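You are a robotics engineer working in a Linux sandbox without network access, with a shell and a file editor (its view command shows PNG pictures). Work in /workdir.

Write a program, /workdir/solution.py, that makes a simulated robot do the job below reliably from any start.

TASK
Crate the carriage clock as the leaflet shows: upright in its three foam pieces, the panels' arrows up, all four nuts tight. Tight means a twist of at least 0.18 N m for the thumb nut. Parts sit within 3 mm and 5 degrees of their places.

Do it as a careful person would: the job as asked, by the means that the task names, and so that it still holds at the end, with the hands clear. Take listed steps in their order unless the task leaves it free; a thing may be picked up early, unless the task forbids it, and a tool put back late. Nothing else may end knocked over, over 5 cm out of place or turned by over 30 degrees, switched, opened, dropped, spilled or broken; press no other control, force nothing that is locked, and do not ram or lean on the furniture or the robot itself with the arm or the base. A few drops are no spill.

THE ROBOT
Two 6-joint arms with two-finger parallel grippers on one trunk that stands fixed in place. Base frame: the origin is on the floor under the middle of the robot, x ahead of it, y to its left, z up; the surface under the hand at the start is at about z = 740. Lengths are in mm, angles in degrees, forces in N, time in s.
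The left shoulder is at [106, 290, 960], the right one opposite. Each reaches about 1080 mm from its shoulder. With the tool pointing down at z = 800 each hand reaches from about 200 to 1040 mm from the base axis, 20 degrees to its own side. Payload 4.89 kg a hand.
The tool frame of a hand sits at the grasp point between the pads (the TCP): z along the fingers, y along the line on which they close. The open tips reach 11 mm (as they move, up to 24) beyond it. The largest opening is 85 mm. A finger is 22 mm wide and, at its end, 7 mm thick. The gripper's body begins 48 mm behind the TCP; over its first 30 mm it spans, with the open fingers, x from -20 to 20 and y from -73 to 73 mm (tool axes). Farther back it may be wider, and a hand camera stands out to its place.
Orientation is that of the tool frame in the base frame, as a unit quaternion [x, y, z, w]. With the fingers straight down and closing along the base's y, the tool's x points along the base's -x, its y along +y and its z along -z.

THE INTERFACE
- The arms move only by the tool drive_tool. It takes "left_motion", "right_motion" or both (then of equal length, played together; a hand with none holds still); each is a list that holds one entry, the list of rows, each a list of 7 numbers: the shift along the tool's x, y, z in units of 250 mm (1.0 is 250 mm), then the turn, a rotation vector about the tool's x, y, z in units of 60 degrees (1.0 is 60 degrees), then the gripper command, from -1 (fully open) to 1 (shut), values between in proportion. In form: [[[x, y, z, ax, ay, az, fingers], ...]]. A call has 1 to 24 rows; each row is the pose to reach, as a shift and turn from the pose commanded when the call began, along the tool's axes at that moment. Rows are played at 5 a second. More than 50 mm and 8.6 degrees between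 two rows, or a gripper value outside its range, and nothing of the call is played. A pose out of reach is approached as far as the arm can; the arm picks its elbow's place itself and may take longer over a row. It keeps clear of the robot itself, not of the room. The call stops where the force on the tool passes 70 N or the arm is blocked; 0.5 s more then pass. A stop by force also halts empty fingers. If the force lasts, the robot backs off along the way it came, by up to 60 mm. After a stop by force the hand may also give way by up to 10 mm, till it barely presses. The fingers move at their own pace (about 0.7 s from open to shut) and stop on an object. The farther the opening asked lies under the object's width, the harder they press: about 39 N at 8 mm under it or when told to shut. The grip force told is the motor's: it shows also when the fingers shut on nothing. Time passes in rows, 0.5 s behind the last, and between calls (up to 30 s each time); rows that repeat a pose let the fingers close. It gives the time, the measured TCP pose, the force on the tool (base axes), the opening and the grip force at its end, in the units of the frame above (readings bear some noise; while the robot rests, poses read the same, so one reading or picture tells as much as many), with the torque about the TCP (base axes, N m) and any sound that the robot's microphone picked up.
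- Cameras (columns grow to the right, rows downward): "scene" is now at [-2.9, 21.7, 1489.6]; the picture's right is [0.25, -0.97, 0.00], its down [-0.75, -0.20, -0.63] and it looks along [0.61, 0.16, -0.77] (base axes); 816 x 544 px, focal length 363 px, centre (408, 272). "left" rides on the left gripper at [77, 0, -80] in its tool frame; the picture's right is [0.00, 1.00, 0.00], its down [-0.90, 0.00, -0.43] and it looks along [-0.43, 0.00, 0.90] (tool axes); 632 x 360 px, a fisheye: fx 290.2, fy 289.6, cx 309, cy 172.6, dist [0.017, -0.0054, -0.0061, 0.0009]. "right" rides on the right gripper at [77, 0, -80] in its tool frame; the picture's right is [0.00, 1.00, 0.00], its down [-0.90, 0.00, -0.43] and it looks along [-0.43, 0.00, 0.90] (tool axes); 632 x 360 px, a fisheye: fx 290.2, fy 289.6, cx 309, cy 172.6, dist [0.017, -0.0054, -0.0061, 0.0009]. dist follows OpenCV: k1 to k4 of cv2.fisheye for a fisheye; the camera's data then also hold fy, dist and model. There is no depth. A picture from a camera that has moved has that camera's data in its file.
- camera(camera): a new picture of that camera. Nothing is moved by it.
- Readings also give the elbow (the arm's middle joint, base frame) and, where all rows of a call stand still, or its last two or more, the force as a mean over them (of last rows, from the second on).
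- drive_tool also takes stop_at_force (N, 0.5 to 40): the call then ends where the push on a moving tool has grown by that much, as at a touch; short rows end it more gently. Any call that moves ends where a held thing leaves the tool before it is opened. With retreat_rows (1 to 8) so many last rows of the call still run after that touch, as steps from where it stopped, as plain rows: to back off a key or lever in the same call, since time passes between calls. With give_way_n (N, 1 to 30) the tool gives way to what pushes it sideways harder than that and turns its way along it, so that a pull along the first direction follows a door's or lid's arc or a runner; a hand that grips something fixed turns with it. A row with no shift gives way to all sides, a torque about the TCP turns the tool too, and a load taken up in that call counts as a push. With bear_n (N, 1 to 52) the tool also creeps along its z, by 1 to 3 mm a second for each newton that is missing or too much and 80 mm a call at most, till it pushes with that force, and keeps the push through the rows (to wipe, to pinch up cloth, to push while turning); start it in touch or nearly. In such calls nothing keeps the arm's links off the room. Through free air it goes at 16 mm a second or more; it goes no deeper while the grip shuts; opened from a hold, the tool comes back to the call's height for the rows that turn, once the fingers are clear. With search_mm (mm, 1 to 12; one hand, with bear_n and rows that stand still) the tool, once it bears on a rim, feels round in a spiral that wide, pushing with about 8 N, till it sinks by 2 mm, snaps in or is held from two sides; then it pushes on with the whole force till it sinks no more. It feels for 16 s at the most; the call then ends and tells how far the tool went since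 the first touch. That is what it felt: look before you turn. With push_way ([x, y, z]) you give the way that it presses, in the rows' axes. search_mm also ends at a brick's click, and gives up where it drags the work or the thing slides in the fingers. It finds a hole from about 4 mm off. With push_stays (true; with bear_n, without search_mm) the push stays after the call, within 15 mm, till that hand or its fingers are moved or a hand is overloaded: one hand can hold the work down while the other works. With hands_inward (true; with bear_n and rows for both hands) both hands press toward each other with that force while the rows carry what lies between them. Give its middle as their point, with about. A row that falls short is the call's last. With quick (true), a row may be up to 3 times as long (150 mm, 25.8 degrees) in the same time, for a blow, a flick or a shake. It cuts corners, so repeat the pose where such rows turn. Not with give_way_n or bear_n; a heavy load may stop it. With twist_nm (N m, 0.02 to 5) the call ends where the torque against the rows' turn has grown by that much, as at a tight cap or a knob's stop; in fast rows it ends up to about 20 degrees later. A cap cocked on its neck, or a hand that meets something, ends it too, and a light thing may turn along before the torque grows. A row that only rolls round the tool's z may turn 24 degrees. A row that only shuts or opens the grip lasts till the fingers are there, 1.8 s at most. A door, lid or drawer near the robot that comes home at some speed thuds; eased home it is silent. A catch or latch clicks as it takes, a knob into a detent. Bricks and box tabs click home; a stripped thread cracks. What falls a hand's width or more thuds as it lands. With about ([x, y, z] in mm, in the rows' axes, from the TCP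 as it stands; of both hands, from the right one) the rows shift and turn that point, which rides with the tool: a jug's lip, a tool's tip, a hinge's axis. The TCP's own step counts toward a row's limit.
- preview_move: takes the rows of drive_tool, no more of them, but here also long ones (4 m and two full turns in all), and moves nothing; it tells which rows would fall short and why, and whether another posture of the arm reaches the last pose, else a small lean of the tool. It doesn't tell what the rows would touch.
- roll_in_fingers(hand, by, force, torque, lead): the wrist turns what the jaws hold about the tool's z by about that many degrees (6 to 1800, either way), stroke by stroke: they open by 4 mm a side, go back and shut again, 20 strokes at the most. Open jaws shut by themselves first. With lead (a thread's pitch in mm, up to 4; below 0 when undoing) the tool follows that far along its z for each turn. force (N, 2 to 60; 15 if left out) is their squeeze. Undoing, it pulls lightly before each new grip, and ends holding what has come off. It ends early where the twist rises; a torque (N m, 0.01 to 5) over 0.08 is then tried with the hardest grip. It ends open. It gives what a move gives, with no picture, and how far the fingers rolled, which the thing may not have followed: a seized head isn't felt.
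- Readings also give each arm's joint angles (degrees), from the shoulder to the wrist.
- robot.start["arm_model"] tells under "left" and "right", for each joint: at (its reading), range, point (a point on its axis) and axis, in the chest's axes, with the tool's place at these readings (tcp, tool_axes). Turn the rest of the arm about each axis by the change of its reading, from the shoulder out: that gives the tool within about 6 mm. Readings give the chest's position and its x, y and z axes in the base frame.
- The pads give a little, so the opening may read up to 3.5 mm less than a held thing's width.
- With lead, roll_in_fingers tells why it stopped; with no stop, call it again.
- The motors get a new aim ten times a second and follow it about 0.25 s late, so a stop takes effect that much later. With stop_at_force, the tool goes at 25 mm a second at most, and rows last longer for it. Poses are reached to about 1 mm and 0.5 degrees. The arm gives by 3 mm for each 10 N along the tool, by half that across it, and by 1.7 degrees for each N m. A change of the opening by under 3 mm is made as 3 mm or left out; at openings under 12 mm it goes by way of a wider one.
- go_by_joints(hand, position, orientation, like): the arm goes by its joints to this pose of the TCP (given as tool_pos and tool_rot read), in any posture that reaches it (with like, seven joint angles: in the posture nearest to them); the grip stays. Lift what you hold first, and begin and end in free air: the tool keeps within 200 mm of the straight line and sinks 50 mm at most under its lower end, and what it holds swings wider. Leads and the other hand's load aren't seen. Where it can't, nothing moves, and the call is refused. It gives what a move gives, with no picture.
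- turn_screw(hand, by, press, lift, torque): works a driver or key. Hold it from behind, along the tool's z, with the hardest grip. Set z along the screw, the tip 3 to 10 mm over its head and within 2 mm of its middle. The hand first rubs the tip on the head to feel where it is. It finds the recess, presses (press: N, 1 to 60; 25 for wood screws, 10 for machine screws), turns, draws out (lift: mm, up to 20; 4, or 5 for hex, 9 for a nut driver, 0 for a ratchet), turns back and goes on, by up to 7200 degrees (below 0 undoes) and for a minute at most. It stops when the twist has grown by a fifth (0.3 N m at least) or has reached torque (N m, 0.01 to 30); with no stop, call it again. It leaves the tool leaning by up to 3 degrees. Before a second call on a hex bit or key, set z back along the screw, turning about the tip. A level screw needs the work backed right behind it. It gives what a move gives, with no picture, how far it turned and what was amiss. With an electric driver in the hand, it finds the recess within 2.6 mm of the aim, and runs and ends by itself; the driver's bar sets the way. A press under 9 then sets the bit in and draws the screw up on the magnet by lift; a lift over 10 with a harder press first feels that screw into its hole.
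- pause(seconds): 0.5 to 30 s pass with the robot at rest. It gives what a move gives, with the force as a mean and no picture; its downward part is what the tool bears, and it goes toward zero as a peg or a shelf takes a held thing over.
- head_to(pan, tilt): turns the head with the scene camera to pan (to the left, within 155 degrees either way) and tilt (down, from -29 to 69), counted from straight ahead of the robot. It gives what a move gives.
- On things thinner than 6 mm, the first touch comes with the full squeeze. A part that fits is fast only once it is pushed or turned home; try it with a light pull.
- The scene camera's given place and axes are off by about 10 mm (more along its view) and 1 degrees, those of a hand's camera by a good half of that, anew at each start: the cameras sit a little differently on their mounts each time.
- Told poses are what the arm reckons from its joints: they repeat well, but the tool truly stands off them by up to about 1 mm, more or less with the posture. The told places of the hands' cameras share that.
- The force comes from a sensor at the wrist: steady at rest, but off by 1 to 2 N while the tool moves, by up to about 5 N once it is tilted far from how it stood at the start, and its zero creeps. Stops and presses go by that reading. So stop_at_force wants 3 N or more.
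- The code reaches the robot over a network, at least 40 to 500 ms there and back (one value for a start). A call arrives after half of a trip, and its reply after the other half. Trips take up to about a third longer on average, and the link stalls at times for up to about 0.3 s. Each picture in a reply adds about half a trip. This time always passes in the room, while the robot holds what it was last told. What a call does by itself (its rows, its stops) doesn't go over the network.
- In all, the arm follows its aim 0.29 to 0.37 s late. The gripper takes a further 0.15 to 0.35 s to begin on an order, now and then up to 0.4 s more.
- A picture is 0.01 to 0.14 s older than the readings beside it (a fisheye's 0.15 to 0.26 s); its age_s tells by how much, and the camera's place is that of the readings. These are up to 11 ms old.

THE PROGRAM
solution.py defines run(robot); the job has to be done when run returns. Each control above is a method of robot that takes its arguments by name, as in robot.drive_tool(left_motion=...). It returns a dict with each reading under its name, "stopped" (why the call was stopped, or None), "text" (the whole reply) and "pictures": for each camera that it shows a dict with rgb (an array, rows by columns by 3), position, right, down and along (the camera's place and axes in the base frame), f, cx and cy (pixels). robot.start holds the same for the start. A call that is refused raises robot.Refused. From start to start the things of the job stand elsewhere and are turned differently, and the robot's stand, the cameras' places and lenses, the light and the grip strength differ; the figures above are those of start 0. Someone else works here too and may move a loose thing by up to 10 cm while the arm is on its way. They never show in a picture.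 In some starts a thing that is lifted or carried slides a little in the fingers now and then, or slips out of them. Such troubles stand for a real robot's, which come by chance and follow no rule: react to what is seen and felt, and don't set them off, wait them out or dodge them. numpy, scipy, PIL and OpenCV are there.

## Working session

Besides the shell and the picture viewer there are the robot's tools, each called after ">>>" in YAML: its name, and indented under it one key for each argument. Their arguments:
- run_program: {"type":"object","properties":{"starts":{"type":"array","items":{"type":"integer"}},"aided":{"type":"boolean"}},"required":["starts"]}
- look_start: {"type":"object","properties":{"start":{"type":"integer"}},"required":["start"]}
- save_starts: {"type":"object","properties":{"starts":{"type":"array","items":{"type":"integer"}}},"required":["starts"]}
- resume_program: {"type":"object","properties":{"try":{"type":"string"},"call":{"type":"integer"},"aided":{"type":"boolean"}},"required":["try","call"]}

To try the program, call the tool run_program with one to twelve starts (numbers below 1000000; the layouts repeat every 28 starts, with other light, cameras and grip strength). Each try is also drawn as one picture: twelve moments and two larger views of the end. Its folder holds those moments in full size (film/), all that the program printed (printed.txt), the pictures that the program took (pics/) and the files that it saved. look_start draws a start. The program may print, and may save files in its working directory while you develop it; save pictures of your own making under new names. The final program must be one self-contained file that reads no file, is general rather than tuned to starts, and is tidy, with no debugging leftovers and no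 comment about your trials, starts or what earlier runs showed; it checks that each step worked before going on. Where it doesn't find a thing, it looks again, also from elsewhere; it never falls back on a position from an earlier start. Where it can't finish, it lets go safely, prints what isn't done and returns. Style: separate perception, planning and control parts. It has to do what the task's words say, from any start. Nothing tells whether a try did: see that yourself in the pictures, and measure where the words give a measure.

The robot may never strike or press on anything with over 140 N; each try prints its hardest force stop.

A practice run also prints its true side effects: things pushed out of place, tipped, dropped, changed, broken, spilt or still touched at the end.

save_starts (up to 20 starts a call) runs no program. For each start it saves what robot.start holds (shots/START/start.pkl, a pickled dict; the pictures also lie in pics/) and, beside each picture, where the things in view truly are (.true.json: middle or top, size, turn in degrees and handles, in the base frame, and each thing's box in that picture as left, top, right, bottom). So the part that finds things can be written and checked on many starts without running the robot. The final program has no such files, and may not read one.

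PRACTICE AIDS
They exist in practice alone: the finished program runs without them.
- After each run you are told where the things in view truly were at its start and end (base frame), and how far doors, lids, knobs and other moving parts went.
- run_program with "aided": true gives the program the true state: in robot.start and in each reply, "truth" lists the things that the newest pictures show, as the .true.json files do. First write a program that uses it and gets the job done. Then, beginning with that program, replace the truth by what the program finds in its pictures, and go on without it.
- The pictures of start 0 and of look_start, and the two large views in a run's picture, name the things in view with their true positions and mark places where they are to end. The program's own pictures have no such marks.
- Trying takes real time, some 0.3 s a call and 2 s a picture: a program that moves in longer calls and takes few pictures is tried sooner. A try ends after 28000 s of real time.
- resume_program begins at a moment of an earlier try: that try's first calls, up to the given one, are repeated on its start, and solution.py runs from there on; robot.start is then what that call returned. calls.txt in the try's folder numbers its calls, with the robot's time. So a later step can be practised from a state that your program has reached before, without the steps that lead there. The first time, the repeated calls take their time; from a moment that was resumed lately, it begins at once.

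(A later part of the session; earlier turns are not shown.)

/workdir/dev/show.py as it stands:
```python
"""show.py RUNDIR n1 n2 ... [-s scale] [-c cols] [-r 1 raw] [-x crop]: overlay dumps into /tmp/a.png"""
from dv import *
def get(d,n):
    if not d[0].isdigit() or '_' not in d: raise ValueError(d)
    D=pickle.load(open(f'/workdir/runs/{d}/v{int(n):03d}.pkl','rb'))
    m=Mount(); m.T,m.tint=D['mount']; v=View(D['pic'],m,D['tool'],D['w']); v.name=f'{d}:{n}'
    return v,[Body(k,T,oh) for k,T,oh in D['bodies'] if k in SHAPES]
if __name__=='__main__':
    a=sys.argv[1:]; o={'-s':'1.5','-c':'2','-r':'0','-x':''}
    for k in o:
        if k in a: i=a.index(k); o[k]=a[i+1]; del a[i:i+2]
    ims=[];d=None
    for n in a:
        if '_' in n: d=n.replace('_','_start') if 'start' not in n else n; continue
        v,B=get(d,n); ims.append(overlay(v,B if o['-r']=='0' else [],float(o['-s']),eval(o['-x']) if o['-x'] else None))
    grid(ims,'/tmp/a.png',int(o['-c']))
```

View /tmp/a.png

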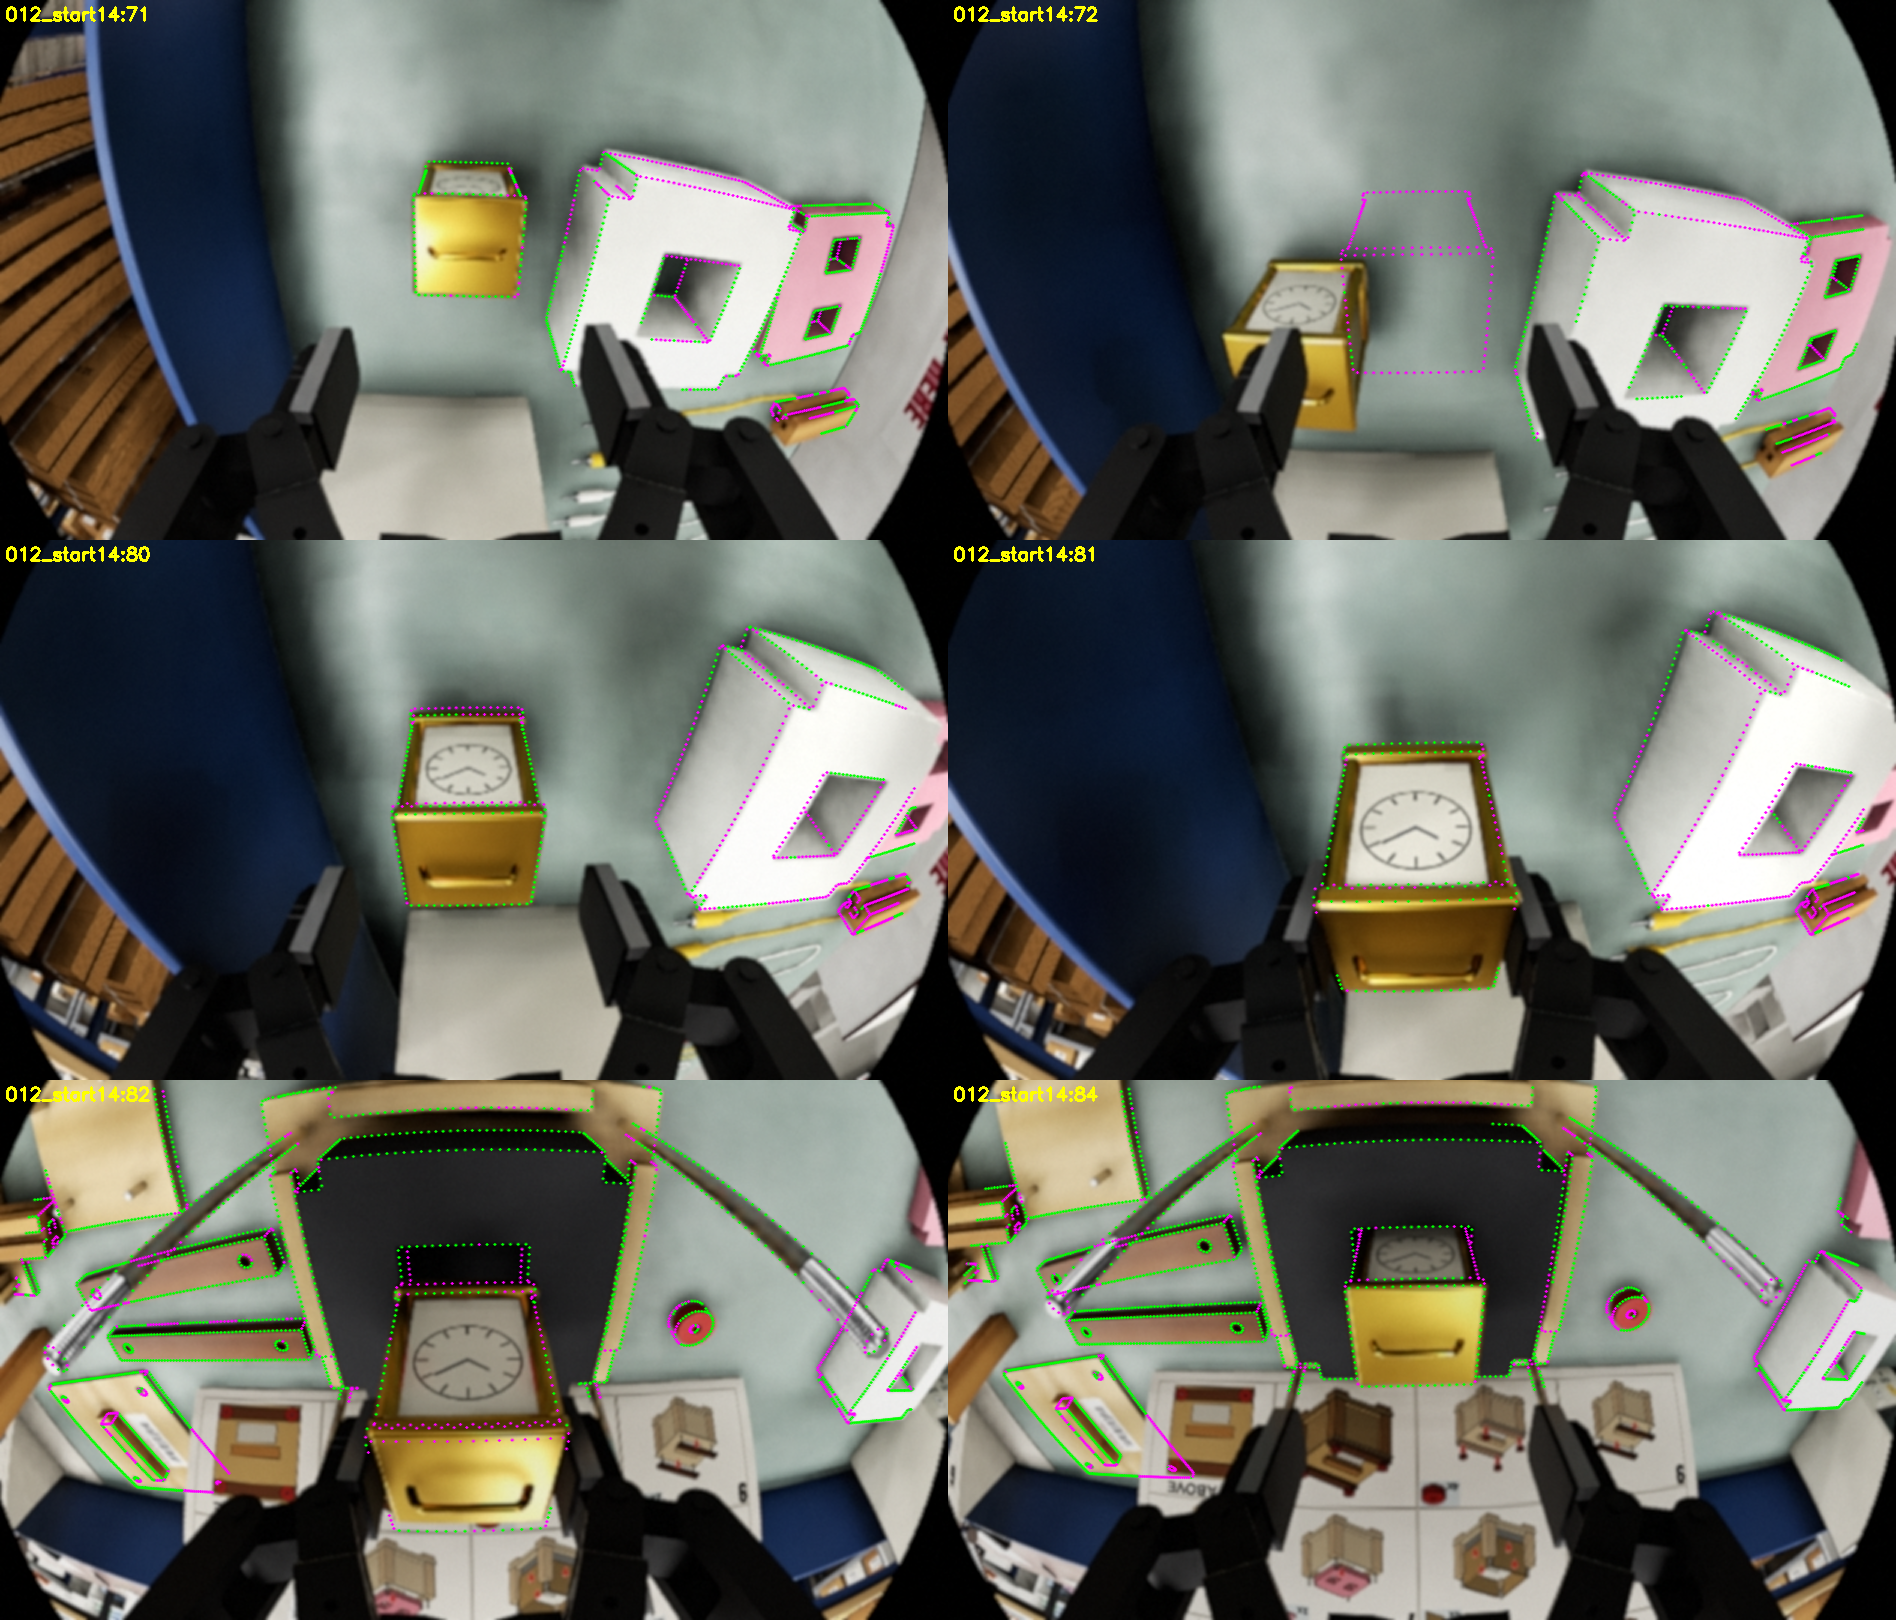

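```bash
cd /workdir && for s in 6 9 12 23; do echo "--- $s"; dev/lg 012 $s "===== 1" | grep -v "^   #" | head -60 | cut -c1-130; done
```

```text
--- 6
===== 1 clock call 75 t 168.4 real 260
== plan clock left slot [759 479 777] tilt 0 lean 0 heading 109 open 68 68 cost 3.5
  view 37 l
  track clock [0.74] [ 1.23 -0.09  0.2  -0.01  0.   -1.04]
  view 38 l
  track clock [0.71] [-0.29  0.23  0.16 -0.   -0.01  0.13]
  short [ 0.15 -0.45  0.05]
  view 39 l
  load clock [0.61 0.57 0.13 0.41] [-0.92 -0.15  1.    0.24 -0.73  0.15]
  view 40 l
  load clock [0.48 0.44 0.44 0.16] [-0.69  0.2   0.42 -0.8   0.39 -0.59]
  crate [0.72] 805 [ 0.04 -0.1   0.4  -0.09 -0.01 -0.  ]
  off 1.64
  view 41 l
  load clock [0.5 0.46 0.42 0.42] [-0.07 -0.37  0.11  0.42  0.11 -0.14]
  crate [0.71] 797 [-0.03  0.13 -0.03 -0.09 -0.05 -0.  ]
  off 1.47
  view 42 l
  load clock [0.52 0.41 0.48 0.48] [ 0.1  -0.34 -0.12  0.5  -0.01  0.61]
  crate [0.71] 720 [-0.29 -0.05  0.37 -0.08 -0.05  0.03]
  off 2.23
  height -1.12
  view 43 l
  crate [0.7] 1011 [ 0.16 -0.23  0.56 -0.03 -0.02  0.01]
  track clock [0.44 0.45 0.18] [-5.56  2.41 -1.53  2.79  4.95  0.72]
  result clock [-6.02  2.97 -2.33  2.74  4.89  0.88]
SETBACK check the clock does not sit right
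== plan clock left slot [726  48 813] tilt 6 lean 0 heading 1 open 68 68 cost 2.22
  view 44 l
  track clock [0.36 0.35 0.16] [-0.73  0.1  -0.86  0.34  0.74 -0.31]
SETBACK fetch the clock is not where it was
  view 45 l
  view 46 l
  view 47 l
  view 48 l
  view 49 l
  view 50 l
FOUND lacking {} low []
== plan clock left slot [723  47 814] tilt 4 lean 0 heading 0 open 68 68 cost 2.25
  view 51 l
  track clock [0.37 0.4 0.41] [ 8.62  6.75 -1.83  5.59 -8.24 -1.4 ]
SETBACK fetch the clock is not where it was
  view 52 l
  view 53 l
  view 54 l
  view 55 l
  view 56 l
  view 57 l
FOUND lacking {} low []
== plan clock left slot [723  47 814] tilt 3 lean 0 heading 0 open 68 68 cost 2.22
  view 58 l
  track clock [0.39 0.34 0.31] [-0.45  0.54 -0.11  0.43 -0.02  0.7 ]
SETBACK fetch the clock is not where it was
  view 59 l
  view 60 l
  view 61 l
  view 62 l
  view 63 l
  view 64 l
FOUND lacking {} low []
--- 9
===== 1 clock call 59 t 104.9 real 210
== plan clock left slot [632 287 778] tilt 0 lean 0 heading -59 open 68 68 cost 2.81
  view 33 l
  track clock [0.66 0.66 0.58] [ 0.28 -0.39 -1.35 -0.03  0.05  0.14]
  view 34 l
  track clock [0.67 0.66 0.6] [-0.22 -0.05  0.16 -0.01  0.02 -0.08]
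  short [-0.02  0.55 -0.31]
  view 35 l
  load clock [0.61 0.57 0.5 0.48] [-0.55 -0.26 -0.27 -0.09 -0.42 -0.52]
  view 36 l
  load clock [0.58 0.54 0.49 0.54] [-0.45  0.28  0.63  0.62  0.16  0.24]
  crate [0.72] 769 [-0.15  0.25  0.03  0.02  0.    0.01]
  off 0.73
  view 37 l
  load clock [0.55 0.51 0.47 0.51] [-1.49 -0.97  1.49  0.59 -1.28 -0.34]
  crate [0.71] 769 [ 0.1   0.04  0.19  0.    0.02 -0.  ]
  off 3.03
  view 38 l
  load clock [0.55 0.51 0.52 0.52] [-0.22  0.07  0.27  0.33 -0.02  0.35]
  crate [0.73] 749 [-0.38  0.06  0.21  0.02  0.    0.02]
  off 1.02
  height 17.82
  height 10.12
  view 39 l
  crate [0.69] 788 [ 0.64 -0.11  0.19  0.04 -0.12 -0.03]
  track clock [0.62 0.56 0.35] [ 0.39 -0.49 -5.75  0.67  0.26 -3.73]
  result clock [ 1.07 -3.31 -5.75  1.12  0.39 -2.02]
SETBACK check the clock does not sit right
== plan clock left slot [570  93 809] tilt 1 lean 0 heading -2 open 68 68 cost 2.49
  view 40 l
  track clock [0.4 0.38 0.36] [-3.72 -0.24  3.49 -0.28  5.59 -0.39]
SETBACK fetch the clock is not where it was
  view 41 l
  view 42 l
  view 43 l
  view 44 l
  view 45 l
  view 46 l
FOUND lacking {} low []
== plan clock left slot [569  92 814] tilt 5 lean 0 heading -2 open 68 68 cost 2.04
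  view 47 l
  track clock [0.24 0.24 0.23] [-1.34  1.34 -1.87  0.01  1.29  0.08]
SETBACK fetch the clock is not where it was
  view 48 l
  view 49 l
  view 50 l
  view 51 l
  view 52 l
  view 53 l
FOUND lacking {} low []
== plan clock left slot [569  92 813] tilt 4 lean 0 heading -2 open 68 68 cost 2.04
  view 54 l
  track clock [0.3 0.26 0.23] [ 1.86  1.02 -0.38  0.9  -2.06  0.66]
SETBACK fetch the clock is not where it was
  view 55 l
  view 56 l
  view 57 l
  view 58 l
  view 59 l
  view 60 l
--- 12
===== 1 clock call 56 t 110.9 real 209
== plan clock left slot [667 266 777] tilt 0 lean 0 heading -109 open 68 68 cost 3.08
  view 32 l
  track clock [0.78] [ 0.38 -1.01 -0.04 -0.   -0.   -0.73]
  view 33 l
  track clock [0.76] [-0.16  0.38 -0.07 -0.01  0.   -0.17]
  short [-0.19  0.1   0.36]
  view 34 l
  load clock [0.64 0.6 0.55 0.56] [-0.61 -0.06  0.58  0.04  0.15 -0.29]
  view 35 l
  load clock [0.51 0.47 0.43 0.47] [ 0.14  0.15  0.19  0.3  -0.17 -0.33]
  crate [0.73] 800 [ 0.07 -0.08  0.52 -0.02 -0.01  0.01]
  off 1.17
  view 36 l
  load clock [0.52 0.23 0.49 0.26] [-0.6  -0.45  0.66  0.61 -0.16  0.45]
  crate [0.72] 782 [-0.03  0.07  0.06 -0.03 -0.03 -0.01]
  off 2.09
  view 37 l
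  load clock [0.6 0.36 0.45 0.32] [-1.75  0.18  1.86  0.76 -1.49  0.54]
  crate [0.73] 770 [ 0.07 -0.07  0.05 -0.01 -0.01  0.03]
  off 3.67
  height 18.71
  height 13.21
  height 10.11
  height 5.81
  view 38 l
  crate [0.65] 693 [-0.02  0.04  0.5   0.06 -0.02 -0.16]
  track clock [0.25 0.19 0.0] [-1.73  0.   -1.22 -0.7   1.59  0.29]
  result clock [-0.2   0.25 -0.1  -0.05 -0.02  0.33]
SETBACK check the clock does not sit right
  view 39 l
  view 40 l
  view 41 l
  view 42 l
  view 43 l
  view 44 l
FOUND lacking {} low []
END t 217.0 real 343
--- 23
===== 1 clock call 93 t 181.3 real 305
== plan clock left slot [650 404 777] tilt 0 lean 0 heading -82 open 68 68 cost 2.98
  view 56 l
  track clock [0.74] [ 0.7   0.6  -0.82 -0.    0.01 -0.64]
  view 57 l
  track clock [0.71] [-0.36  0.2  -0.53 -0.01  0.02 -0.69]
  short [ 0.37  0.56 -0.55]
  view 58 l
  load clock [0.61 0.57 0.54 0.51] [ 0.35  0.08 -0.63  0.22 -1.25 -0.33]
  view 59 l
  load clock [0.61 0.57 0.53 0.48] [-0.23  0.11  0.24 -0.06  0.13 -0.08]
  crate [0.74] 809 [-0.29 -0.22 -0.43  0.01 -0.09 -0.05]
  off 0.96
  view 60 l
  load clock [0.58 0.54 0.48 0.31] [ 0.04 -0.03 -0.03  0.17  0.05  0.2 ]
  crate [0.75] 749 [ 0.05 -0.05 -0.5   0.04 -0.08 -0.02]
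  off 0.83
  view 61 l
  load clock [0.55 0.51 0.5 0.25] [-2.36 -1.15  2.    1.01 -1.52  0.29]
  crate [0.73] 736 [ 0.04 -0.01 -0.42  0.02 -0.08  0.07]
  off 3.6
  height 17.39
  height 11.39
  height 6.39
  view 62 l
  crate [0.59] 839 [ 0.4   0.2   0.03 -0.01 -0.25 -0.06]
  track clock [0.36 0.37 0.56] [ 16.56  -2.26   8.91   1.75 -24.89  -1.28]
  result clock [ 14.34  -3.83   9.58   1.73 -25.16  -1.8 ]
SETBACK check the clock does not sit right
== plan clock left bench [540. 340. 740.] [520 146 821] tilt 25 lean -15 heading 88 open 68 68 cost 4.55
  view 63 l
  track clock [0.7] [-0.33 -1.14 -1.62 -0.88 -1.77  1.81]
  view 64 l
  track clock [0.62 0.65 0.53] [ 1.92 -0.09 -1.67 -0.13 -2.08  0.13]
  short [-0.06  0.32  0.02]
  view 65 l
  load clock [0.68 0.64 0.42 0.61] [-0.86  0.33 -0.56 -0.21 -0.64  0.63]
  view 66 l
  load clock [0.7 0.66 0.48 0.41] [ 2.51 -0.37 -3.97  0.09 -2.75 -0.51]
  stands [ 0.01 -0.92  4.05]
== plan clock left slot [540 340 777] tilt 0 lean 0 heading -0 open 68 68 cost 1.99
  view 67 l
  track clock [0.54 0.46 0.44] [-0.09  0.76 -0.37  0.    0.01  0.49]
  view 68 l
  track clock [0.65 0.6 0.5] [-0.23  0.19 -0.17  0.   -0.02 -0.18]
  short [-0.27  0.15  0.03]
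  view 69 l
  load clock [0.62 0.58 0.53 0.52] [ 0.03  0.11 -0.46 -0.02 -1.36  0.33]
  view 70 l
  load clock [0.6 0.47 0.52 0.56] [-0.66 -0.02  1.44 -0.07  0.48 -0.09]
  crate [0.58] 778 [-0.39 -0.15  0.13  0.01 -0.04  0.02]
  off 1.64
  view 71 l
  load clock [0.53 0.49 0.27 0.5] [-1.93 -0.84  1.63  0.87 -1.4   0.06]
  crate [0.59] 762 [-0.19  0.07 -0.21  0.05 -0.05 -0.01]
  off 4.04
  view 72 l
  load clock [0.56 0.52 0.43 0.45] [-0.2  -0.35  0.2   0.67 -0.02  0.71]
  crate [0.58] 743 [ 0.34 -0.06 -0.19  0.03 -0.08 -0.02]
  off 1.17
```

```bash
cd /workdir && dev/py dev/show.py 012_9 33 34 35 37 012_12 33 34 012_23 58 61 012_6 39 43 012_23 64 65 -s 3 -c 4 -r 1 -x "(220,80,400,330)"
```

```text
(no output)
```

View /tmp/a.png

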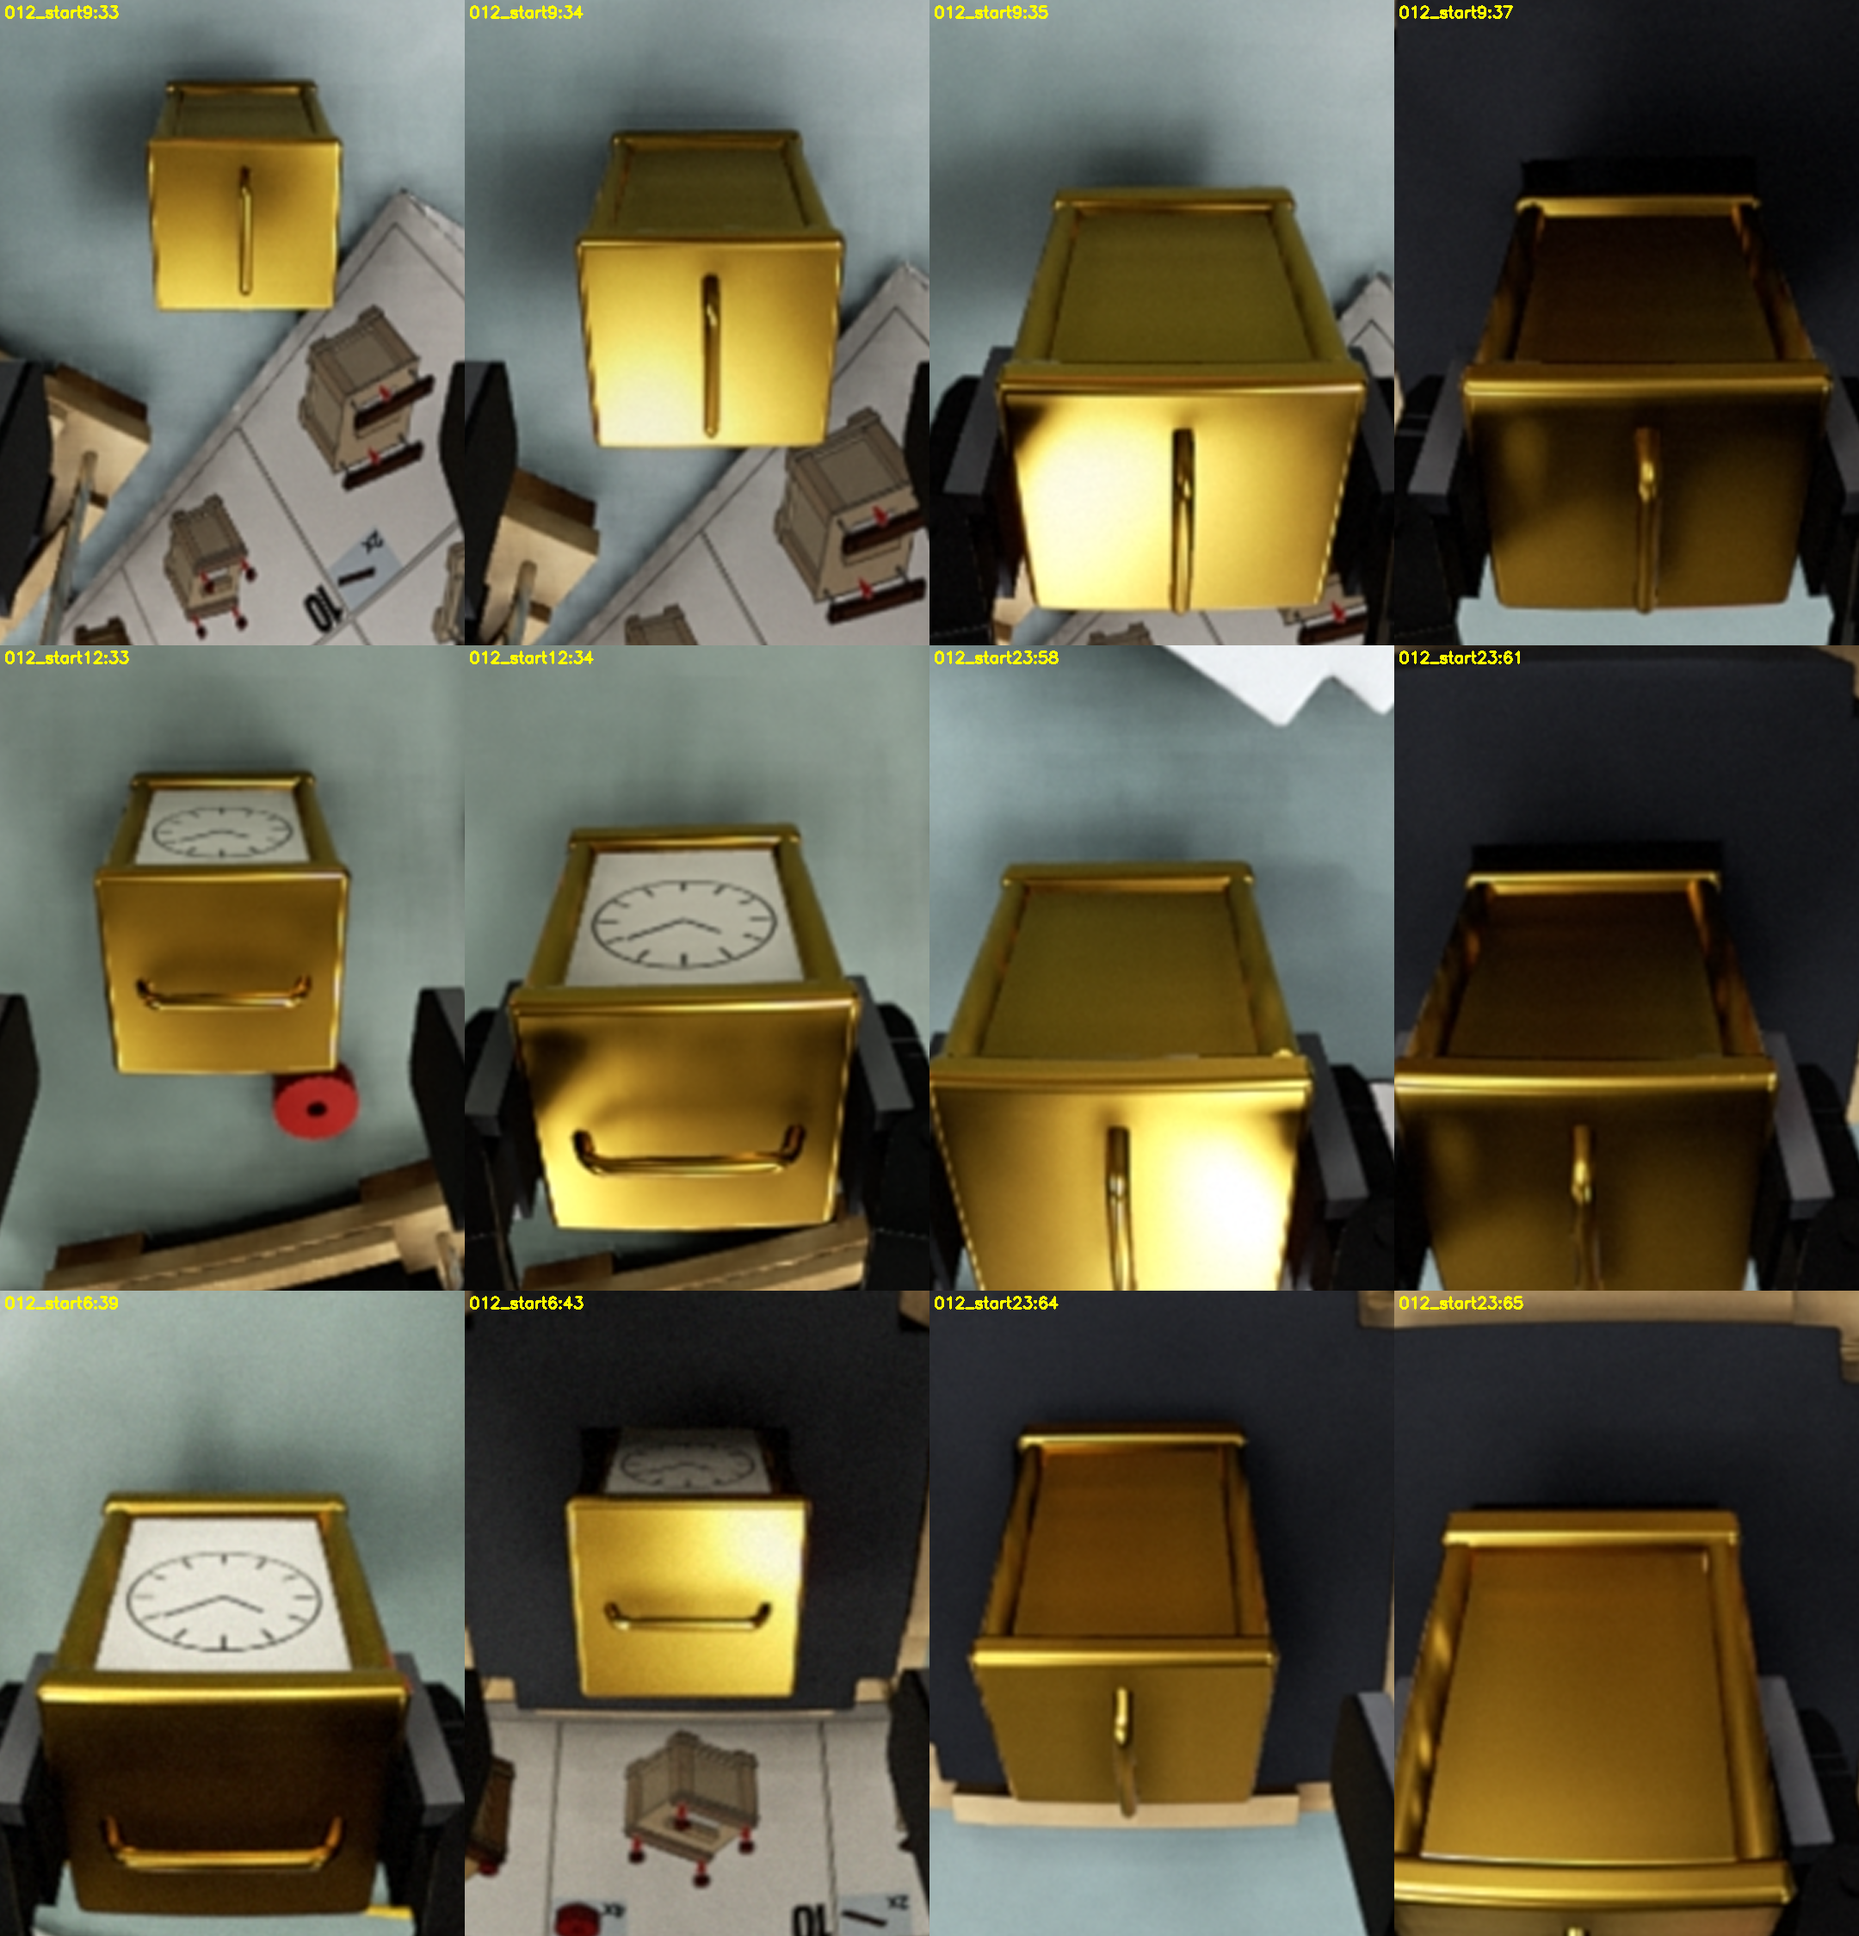

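```bash
cd /workdir && sed -n '128,131p' runs/012_start14/calls.txt | cut -c1-600; wc runs/012_start14/calls.txt; ls runs/012_start14/pics | head -3;  du -sh runs/012_start14; df -h . | tail -1
```

```text
128 297.1 s drive_tool
129 297.5 s camera
130 300.1 s drive_tool
131 300.5 s camera
 193  772 3914 runs/012_start14/calls.txt
000_left.json
000_left.png
000_right.json
94M	runs/012_start14
/dev/vda        252G  3.6G   78G   5% /
```

```bash
cd /workdir && dev/py dev/show.py 012_14 52 53 56 57 -s 1.5 -c 2
```

```text
(no output)
```

View /tmp/a.png

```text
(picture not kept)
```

```bash
cd /workdir; dev/lg 012 1 "== plan cradle" | head -40; echo; dev/lg 012 6 | head -48
```

```text
== plan cradle left slot [466 320 756] tilt 0 lean 0 heading -6 open 15 15 cost 0.65
   #58 drive l  12 t 104.7 [467.8 320.0 873.7] F [-0.2 -0.3 0.4] w 15.2 0.1  
  view 30 l
  track cradle [0.81] [-0.71 -0.56  0.07 -0.   -0.01 -0.06]
   #60 drive l {'saf': 4.0} 2 t 107.5 [466.5 319.6 821.5] F [0.2 0.2 0.3] w 15.2 0.0  
  view 31 l
  track cradle [0.8] [-0.03  0.04  0.18  0.   -0.01  0.01]
   #62 drive l {'saf': 4.0} 9 t 110.7 [466.7 320.9 779.0] F [0.6 0.0 0.3] w 15.2 0.0  
  short [0.36 0.38 0.33]
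   #63 drive l  2 t 112.5 [466.6 320.9 778.9] F [0.3 -0.4 0.5] w 42.5 0.0  
   #64 drive l {'saf': 25} 4 t 114.4 [467.6 320.6 811.0] F [0.0 -0.2 -0.5] w 42.5 0.1  
  view 32 l
  load cradle [0.71 0.67 0.25 0.2] [-0.06 -0.18 -1.29  0.39  0.09 -0.08]
   #66 drive l  16 t 118.7 [574.8 96.7 965.4] F [-0.1 0.3 -0.2] w 42.5 0.0  
   #67 drive l  6 t 120.4 [575.8 94.4 857.0] F [0.4 -2.3 1.6] w 40.7 0.1 r6 the force on the tool passed its limit at 70 N (the readings are from after the  {'stops so fa
  view 33 l
  load cradle [0.06 0.02 0.07 0.05] [ 0.37 -0.41  4.76  0.64 21.58 -0.39]
   #69 drive l  2 t 122.3 [576.3 95.0 857.9] F [0.8 -2.7 3.3] w 14.8 0.1  {'stops so far': '1 the hardest at 70 N'}
SETBACK insert the cradle left the fingers
   #70 drive l  8 t 124.5 [573.8 96.3 1009.1] F [0.7 -0.3 -0.7] w 14.8 0.0  {'stops so far': '1 the hardest at 70 N'}
  view 34 l
   #72 drive l  14 t 128.1 [568.2 144.6 1000.5] F [-0.1 -0.5 -0.2] w 14.8 0.1  {'stops so far': '1 the hardest at 70 N'}
  view 35 l
   #74 drive l  9 t 130.6 [507.2 152.2 1020.0] F [0.7 0.0 0.0] w 14.8 0.1  {'stops so far': '1 the hardest at 70 N'}
  view 36 l
   #76 drive l  9 t 133.2 [536.5 95.1 970.1] F [-0.1 0.3 -0.3] w 14.8 0.1  {'stops so far': '1 the hardest at 70 N'}
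  view 37 l
   #78 drive l  9 t 135.8 [506.7 36.8 1019.8] F [0.4 0.0 -0.4] w 14.8 0.1  {'stops so far': '1 the hardest at 70 N'}
  view 38 l
   #80 drive l  9 t 138.3 [567.8 45.8 1000.1] F [-0.3 -0.4 -0.1] w 14.8 0.0  {'stops so far': '1 the hardest at 70 N'}
  view 39 l
FOUND lacking {'bar': 1 'post': 2} low []
   #82 drive l  19 t 172.9 [398.6 700.8 1076.6] F [0.0 -0.4 -0.4] w 14.8 0.0  {'stops so far': '1 the hardest at 70 N'}
END t 172.9 real 320

===== 0 cradle call 37 t 49.6 real 131
== plan post left bench [560. 540. 795.] [691 -69 776] tilt 67 lean -30 heading 77 open 48 48 cost 0
   #38 drive l  20 t 84.8 [681.2 42.8 971.1] F [-0.7 0.4 -0.1] w 85.1 0.0  
  view 25 l
  crate [0.68] 797 [-0.45  0.06  0.14 -0.08 -0.06  0.02]
   #40 drive l  20 t 90.5 [732.1 35.7 947.4] F [0.6 0.7 0.7] w 48.5 0.0  
   #41 drive l  5 t 92.7 [731.6 34.8 882.7] F [0.4 1.0 1.1] w 48.5 0.0  
  view 26 l
  track post [0.73] [ 0.14  0.61  1.28  0.11 -0.37  0.71]
   #43 drive l {'saf': 4.0} 2 t 96.4 [720.0 6.6 840.9] F [0.7 0.5 0.9] w 48.5 0.1  
  view 27 l
  track post [0.75] [ 0.32  0.09  0.57 -0.01  0.09 -0.37]
   #45 drive l {'saf': 4.0} 7 t 100.3 [710.2 -16.7 807.4] F [0.6 1.3 0.8] w 48.5 0.0  
  short [-0.24 -0.16  0.48]
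   #46 drive l  2 t 102.9 [710.2 -16.6 807.3] F [0.7 0.8 1.0] w 30.0 23.2  
   #47 drive l {'saf': 25} 4 t 105.3 [709.9 -16.8 839.4] F [0.2 0.3 -0.1] w 30.0 22.7  
  view 28 l
  load post [0.81] [-0.48 -0.26 -0.02 -0.33  0.06  0.03]
   #49 drive l  8 t 108.8 [710.0 -16.6 1026.6] F [0.5 0.9 -0.1] w 30.0 22.8  
   #50 drive l  11 t 112.1 [622.9 289.9 1024.5] F [-0.4 -0.2 -0.2] w 30.0 22.7  
   #51 drive l  10 t 115.3 [553.2 539.9 1026.6] F [-1.3 -0.6 -0.9] w 30.0 22.2  
   #52 drive l  11 t 118.5 [553.0 539.8 881.2] F [-1.3 0.5 -0.7] w 30.0 22.7  
  view 29 l
  load post [0.84] [ 0.17  0.05  0.02  0.1  -0.34  0.13]
   #54 drive l {'saf': 3} 14 t 122.6 [553.1 540.2 857.2] F [-1.2 0.0 0.1] w 30.0 22.3 r12 TOUCH; the commanded pose now l {'stopped in row 12 (left hand)': "the force on 
  stands [-0.22 -0.01  0.63]
   #55 drive l  2 t 124.5 [553.0 540.3 857.3] F [-1.8 0.0 -0.7] w 48.5 0.0  
   #56 drive l  11 t 128.0 [553.2 540.0 916.9] F [-1.0 0.2 -1.1] w 48.5 0.1  
== plan cradle left slot [721 224 756] tilt 0 lean 0 heading -1 open 15 15 cost 1.84
   #57 drive l  14 t 132.1 [723.0 225.4 872.7] F [0.0 0.1 0.0] w 15.6 0.1  
  view 30 l
  track cradle [0.73] [-0.83  1.25 -0.1  -0.02  0.   -0.02]
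   #59 drive l {'saf': 4.0} 2 t 135.9 [722.9 225.9 821.5] F [-0.2 -0.7 0.7] w 15.6 0.0  
  view 31 l
  track cradle [0.74] [-0.08 -0.04  0.3  -0.03  0.01  0.02]
   #61 drive l {'saf': 4.0} 8 t 139.8 [722.7 225.6 778.7] F [-0.4 0.0 -0.1] w 15.6 0.0  
  short [ 0.25 -0.29  0.63]
   #62 drive l  2 t 142.6 [722.7 225.8 778.6] F [-0.6 0.3 0.6] w 42.0 0.1  
   #63 drive l {'saf': 25} 4 t 145.0 [722.6 225.9 811.2] F [-0.8 -0.3 -0.5] w 42.0 0.0  
  view 32 l
  load cradle [0.66 0.62 0.28 0.62] [-0.4   0.04 -1.8  -0.28  0.11 -0.12]
   #65 drive l  15 t 150.1 [723.8 44.1 963.6] F [-0.3 0.1 -0.2] w 42.0 0.0  
   #66 drive l  6 t 152.4 [724.3 45.3 835.4] F [-0.5 -0.1 0.1] w 42.0 0.0  
  view 33 l
  load cradle [0.7 0.66 0.3 0.21] [ 0.04  0.02  0.1  -0.1  -0.17  0.11]
  crate [0.69] 369 [-0.34  0.91  0.76 -0.02 -0.03  0.03]
  off 1.06
   #68 drive l  5 t 155.5 [724.8 45.4 825.9] F [-0.8 -0.1 -0.1] w 42.0 0.1  
```

```bash
cd /workdir && dev/py dev/show.py 012_1 29 32 33 37 -s 1.5 -c 2; grep -m3 "TOUCH\|changed by as" runs/012_start6/log.txt | cut -c1-900; grep -h "'stopped in" runs/012_start*/log.txt | head -3 | cut -c150-900;  dev/lg 012 6 | grep -n "collar" | head -20
```

```text
   #54 drive l {'stop_at_force': 3} 14 t 122.6 [553.1, 540.2, 857.2] F [-1.2, 0.0, 0.1] M [0.04, -0.32, 0.03] w 30.0 22.3 stopped in row 12 (left hand): the force on the tool changed by as much as was asked; the commanded pose now l {'stopped in row 12 (left hand)': "the force on the tool changed by as much as was asked; the commanded pose now lies on the row's line, as far along as the tool got"}
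   #202 drive l {'stop_at_force': 4} 16 t 467.2 [725.0, 45.3, 855.2] F [-0.9, 0.0, -3.1] M [-0.01, -0.13, 0.02] w 48.1 22.8 stopped in row 10 (left hand): the force on the tool changed by as much as was asked; the commanded pose now l {'stopped in row 10 (left hand)': "the force on the tool changed by as much as was asked; the commanded pose now lies on the row's line, as far along as the tool got"}
   #204 drive l {'stop_at_force': 6} 8 t 472.4 [724.2, 45.1, 847.4] F [-0.9, -0.3, -0.5] M [0.0, -0.15, 0.0] w 48.1 22.4 stopped in row 5 (left hand): the force on the tool changed by as much as was asked; the commanded pose now li {'stopped in row 5 (left hand)': "the force on the tool changed by as much as was asked; the commanded pose now lies on the row's line, as far along as the tool got"}
): the force on the tool changed by as much as was asked; the commanded pose now l {'stopped in row 13 (left hand)': "the force on the tool changed by as much as was asked; the commanded pose now lies on the row's line, as far along as the tool got"}
 passed its limit at 70 N (the readings are from after the  {'stops so far': '1, the hardest at 70 N', 'stopped in row 6 (left hand)': 'the force on the tool passed its limit at 70 N (the readings are from after the stop); the commanded pose is now the measured one'}
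: the force on the tool changed by as much as was asked; the commanded pose now li {'stopped in row 8 (left hand)': "the force on the tool changed by as much as was asked; the commanded pose now lies on the row's line, as far along as the tool got"}
275:===== 2 collar call 208 t 482.6 real 600
276:== plan collar left slot [914 365 765] tilt 0 lean 0 heading -4 open 24 24 cost 10.09
280:  track collar [0.85] [ 2.26 -1.32  1.9  -0.   -0.   -0.17]
283:  track collar [0.84] [-0.04 -0.    0.28 -0.03 -0.01  0.  ]
289:  load collar [0.77] [-0.07 -0.01  2.56  0.15  0.11 -0.14]
293:  load collar [0.79] [0.11 0.12 0.08 0.1  0.01 0.01]
298:  load collar [0.79] [-0.05  0.4  -0.22  0.18  0.09 -0.06]
303:  load collar [0.76] [ 0.05  0.04 -0.32  1.43 -0.02 -0.02]
310:  load collar [0.78] [-0.24  0.33  0.18  0.35 -0.3   0.04]
313:  load collar [0.78] [-0.    0.13 -0.64 -0.39  0.18  0.12]
318:  load collar [0.76] [-0.    0.28  0.23  0.33  0.01 -0.08]
323:  load collar [0.78] [-0.01 -0.22  0.37  0.62 -0.01 -0.02]
330:  load collar [0.42 0.19 0.2 0.21] [ 2.75  0.46 -0.64 -0.75 -0.45 -1.08]
332:SETBACK insert the collar left the fingers
```

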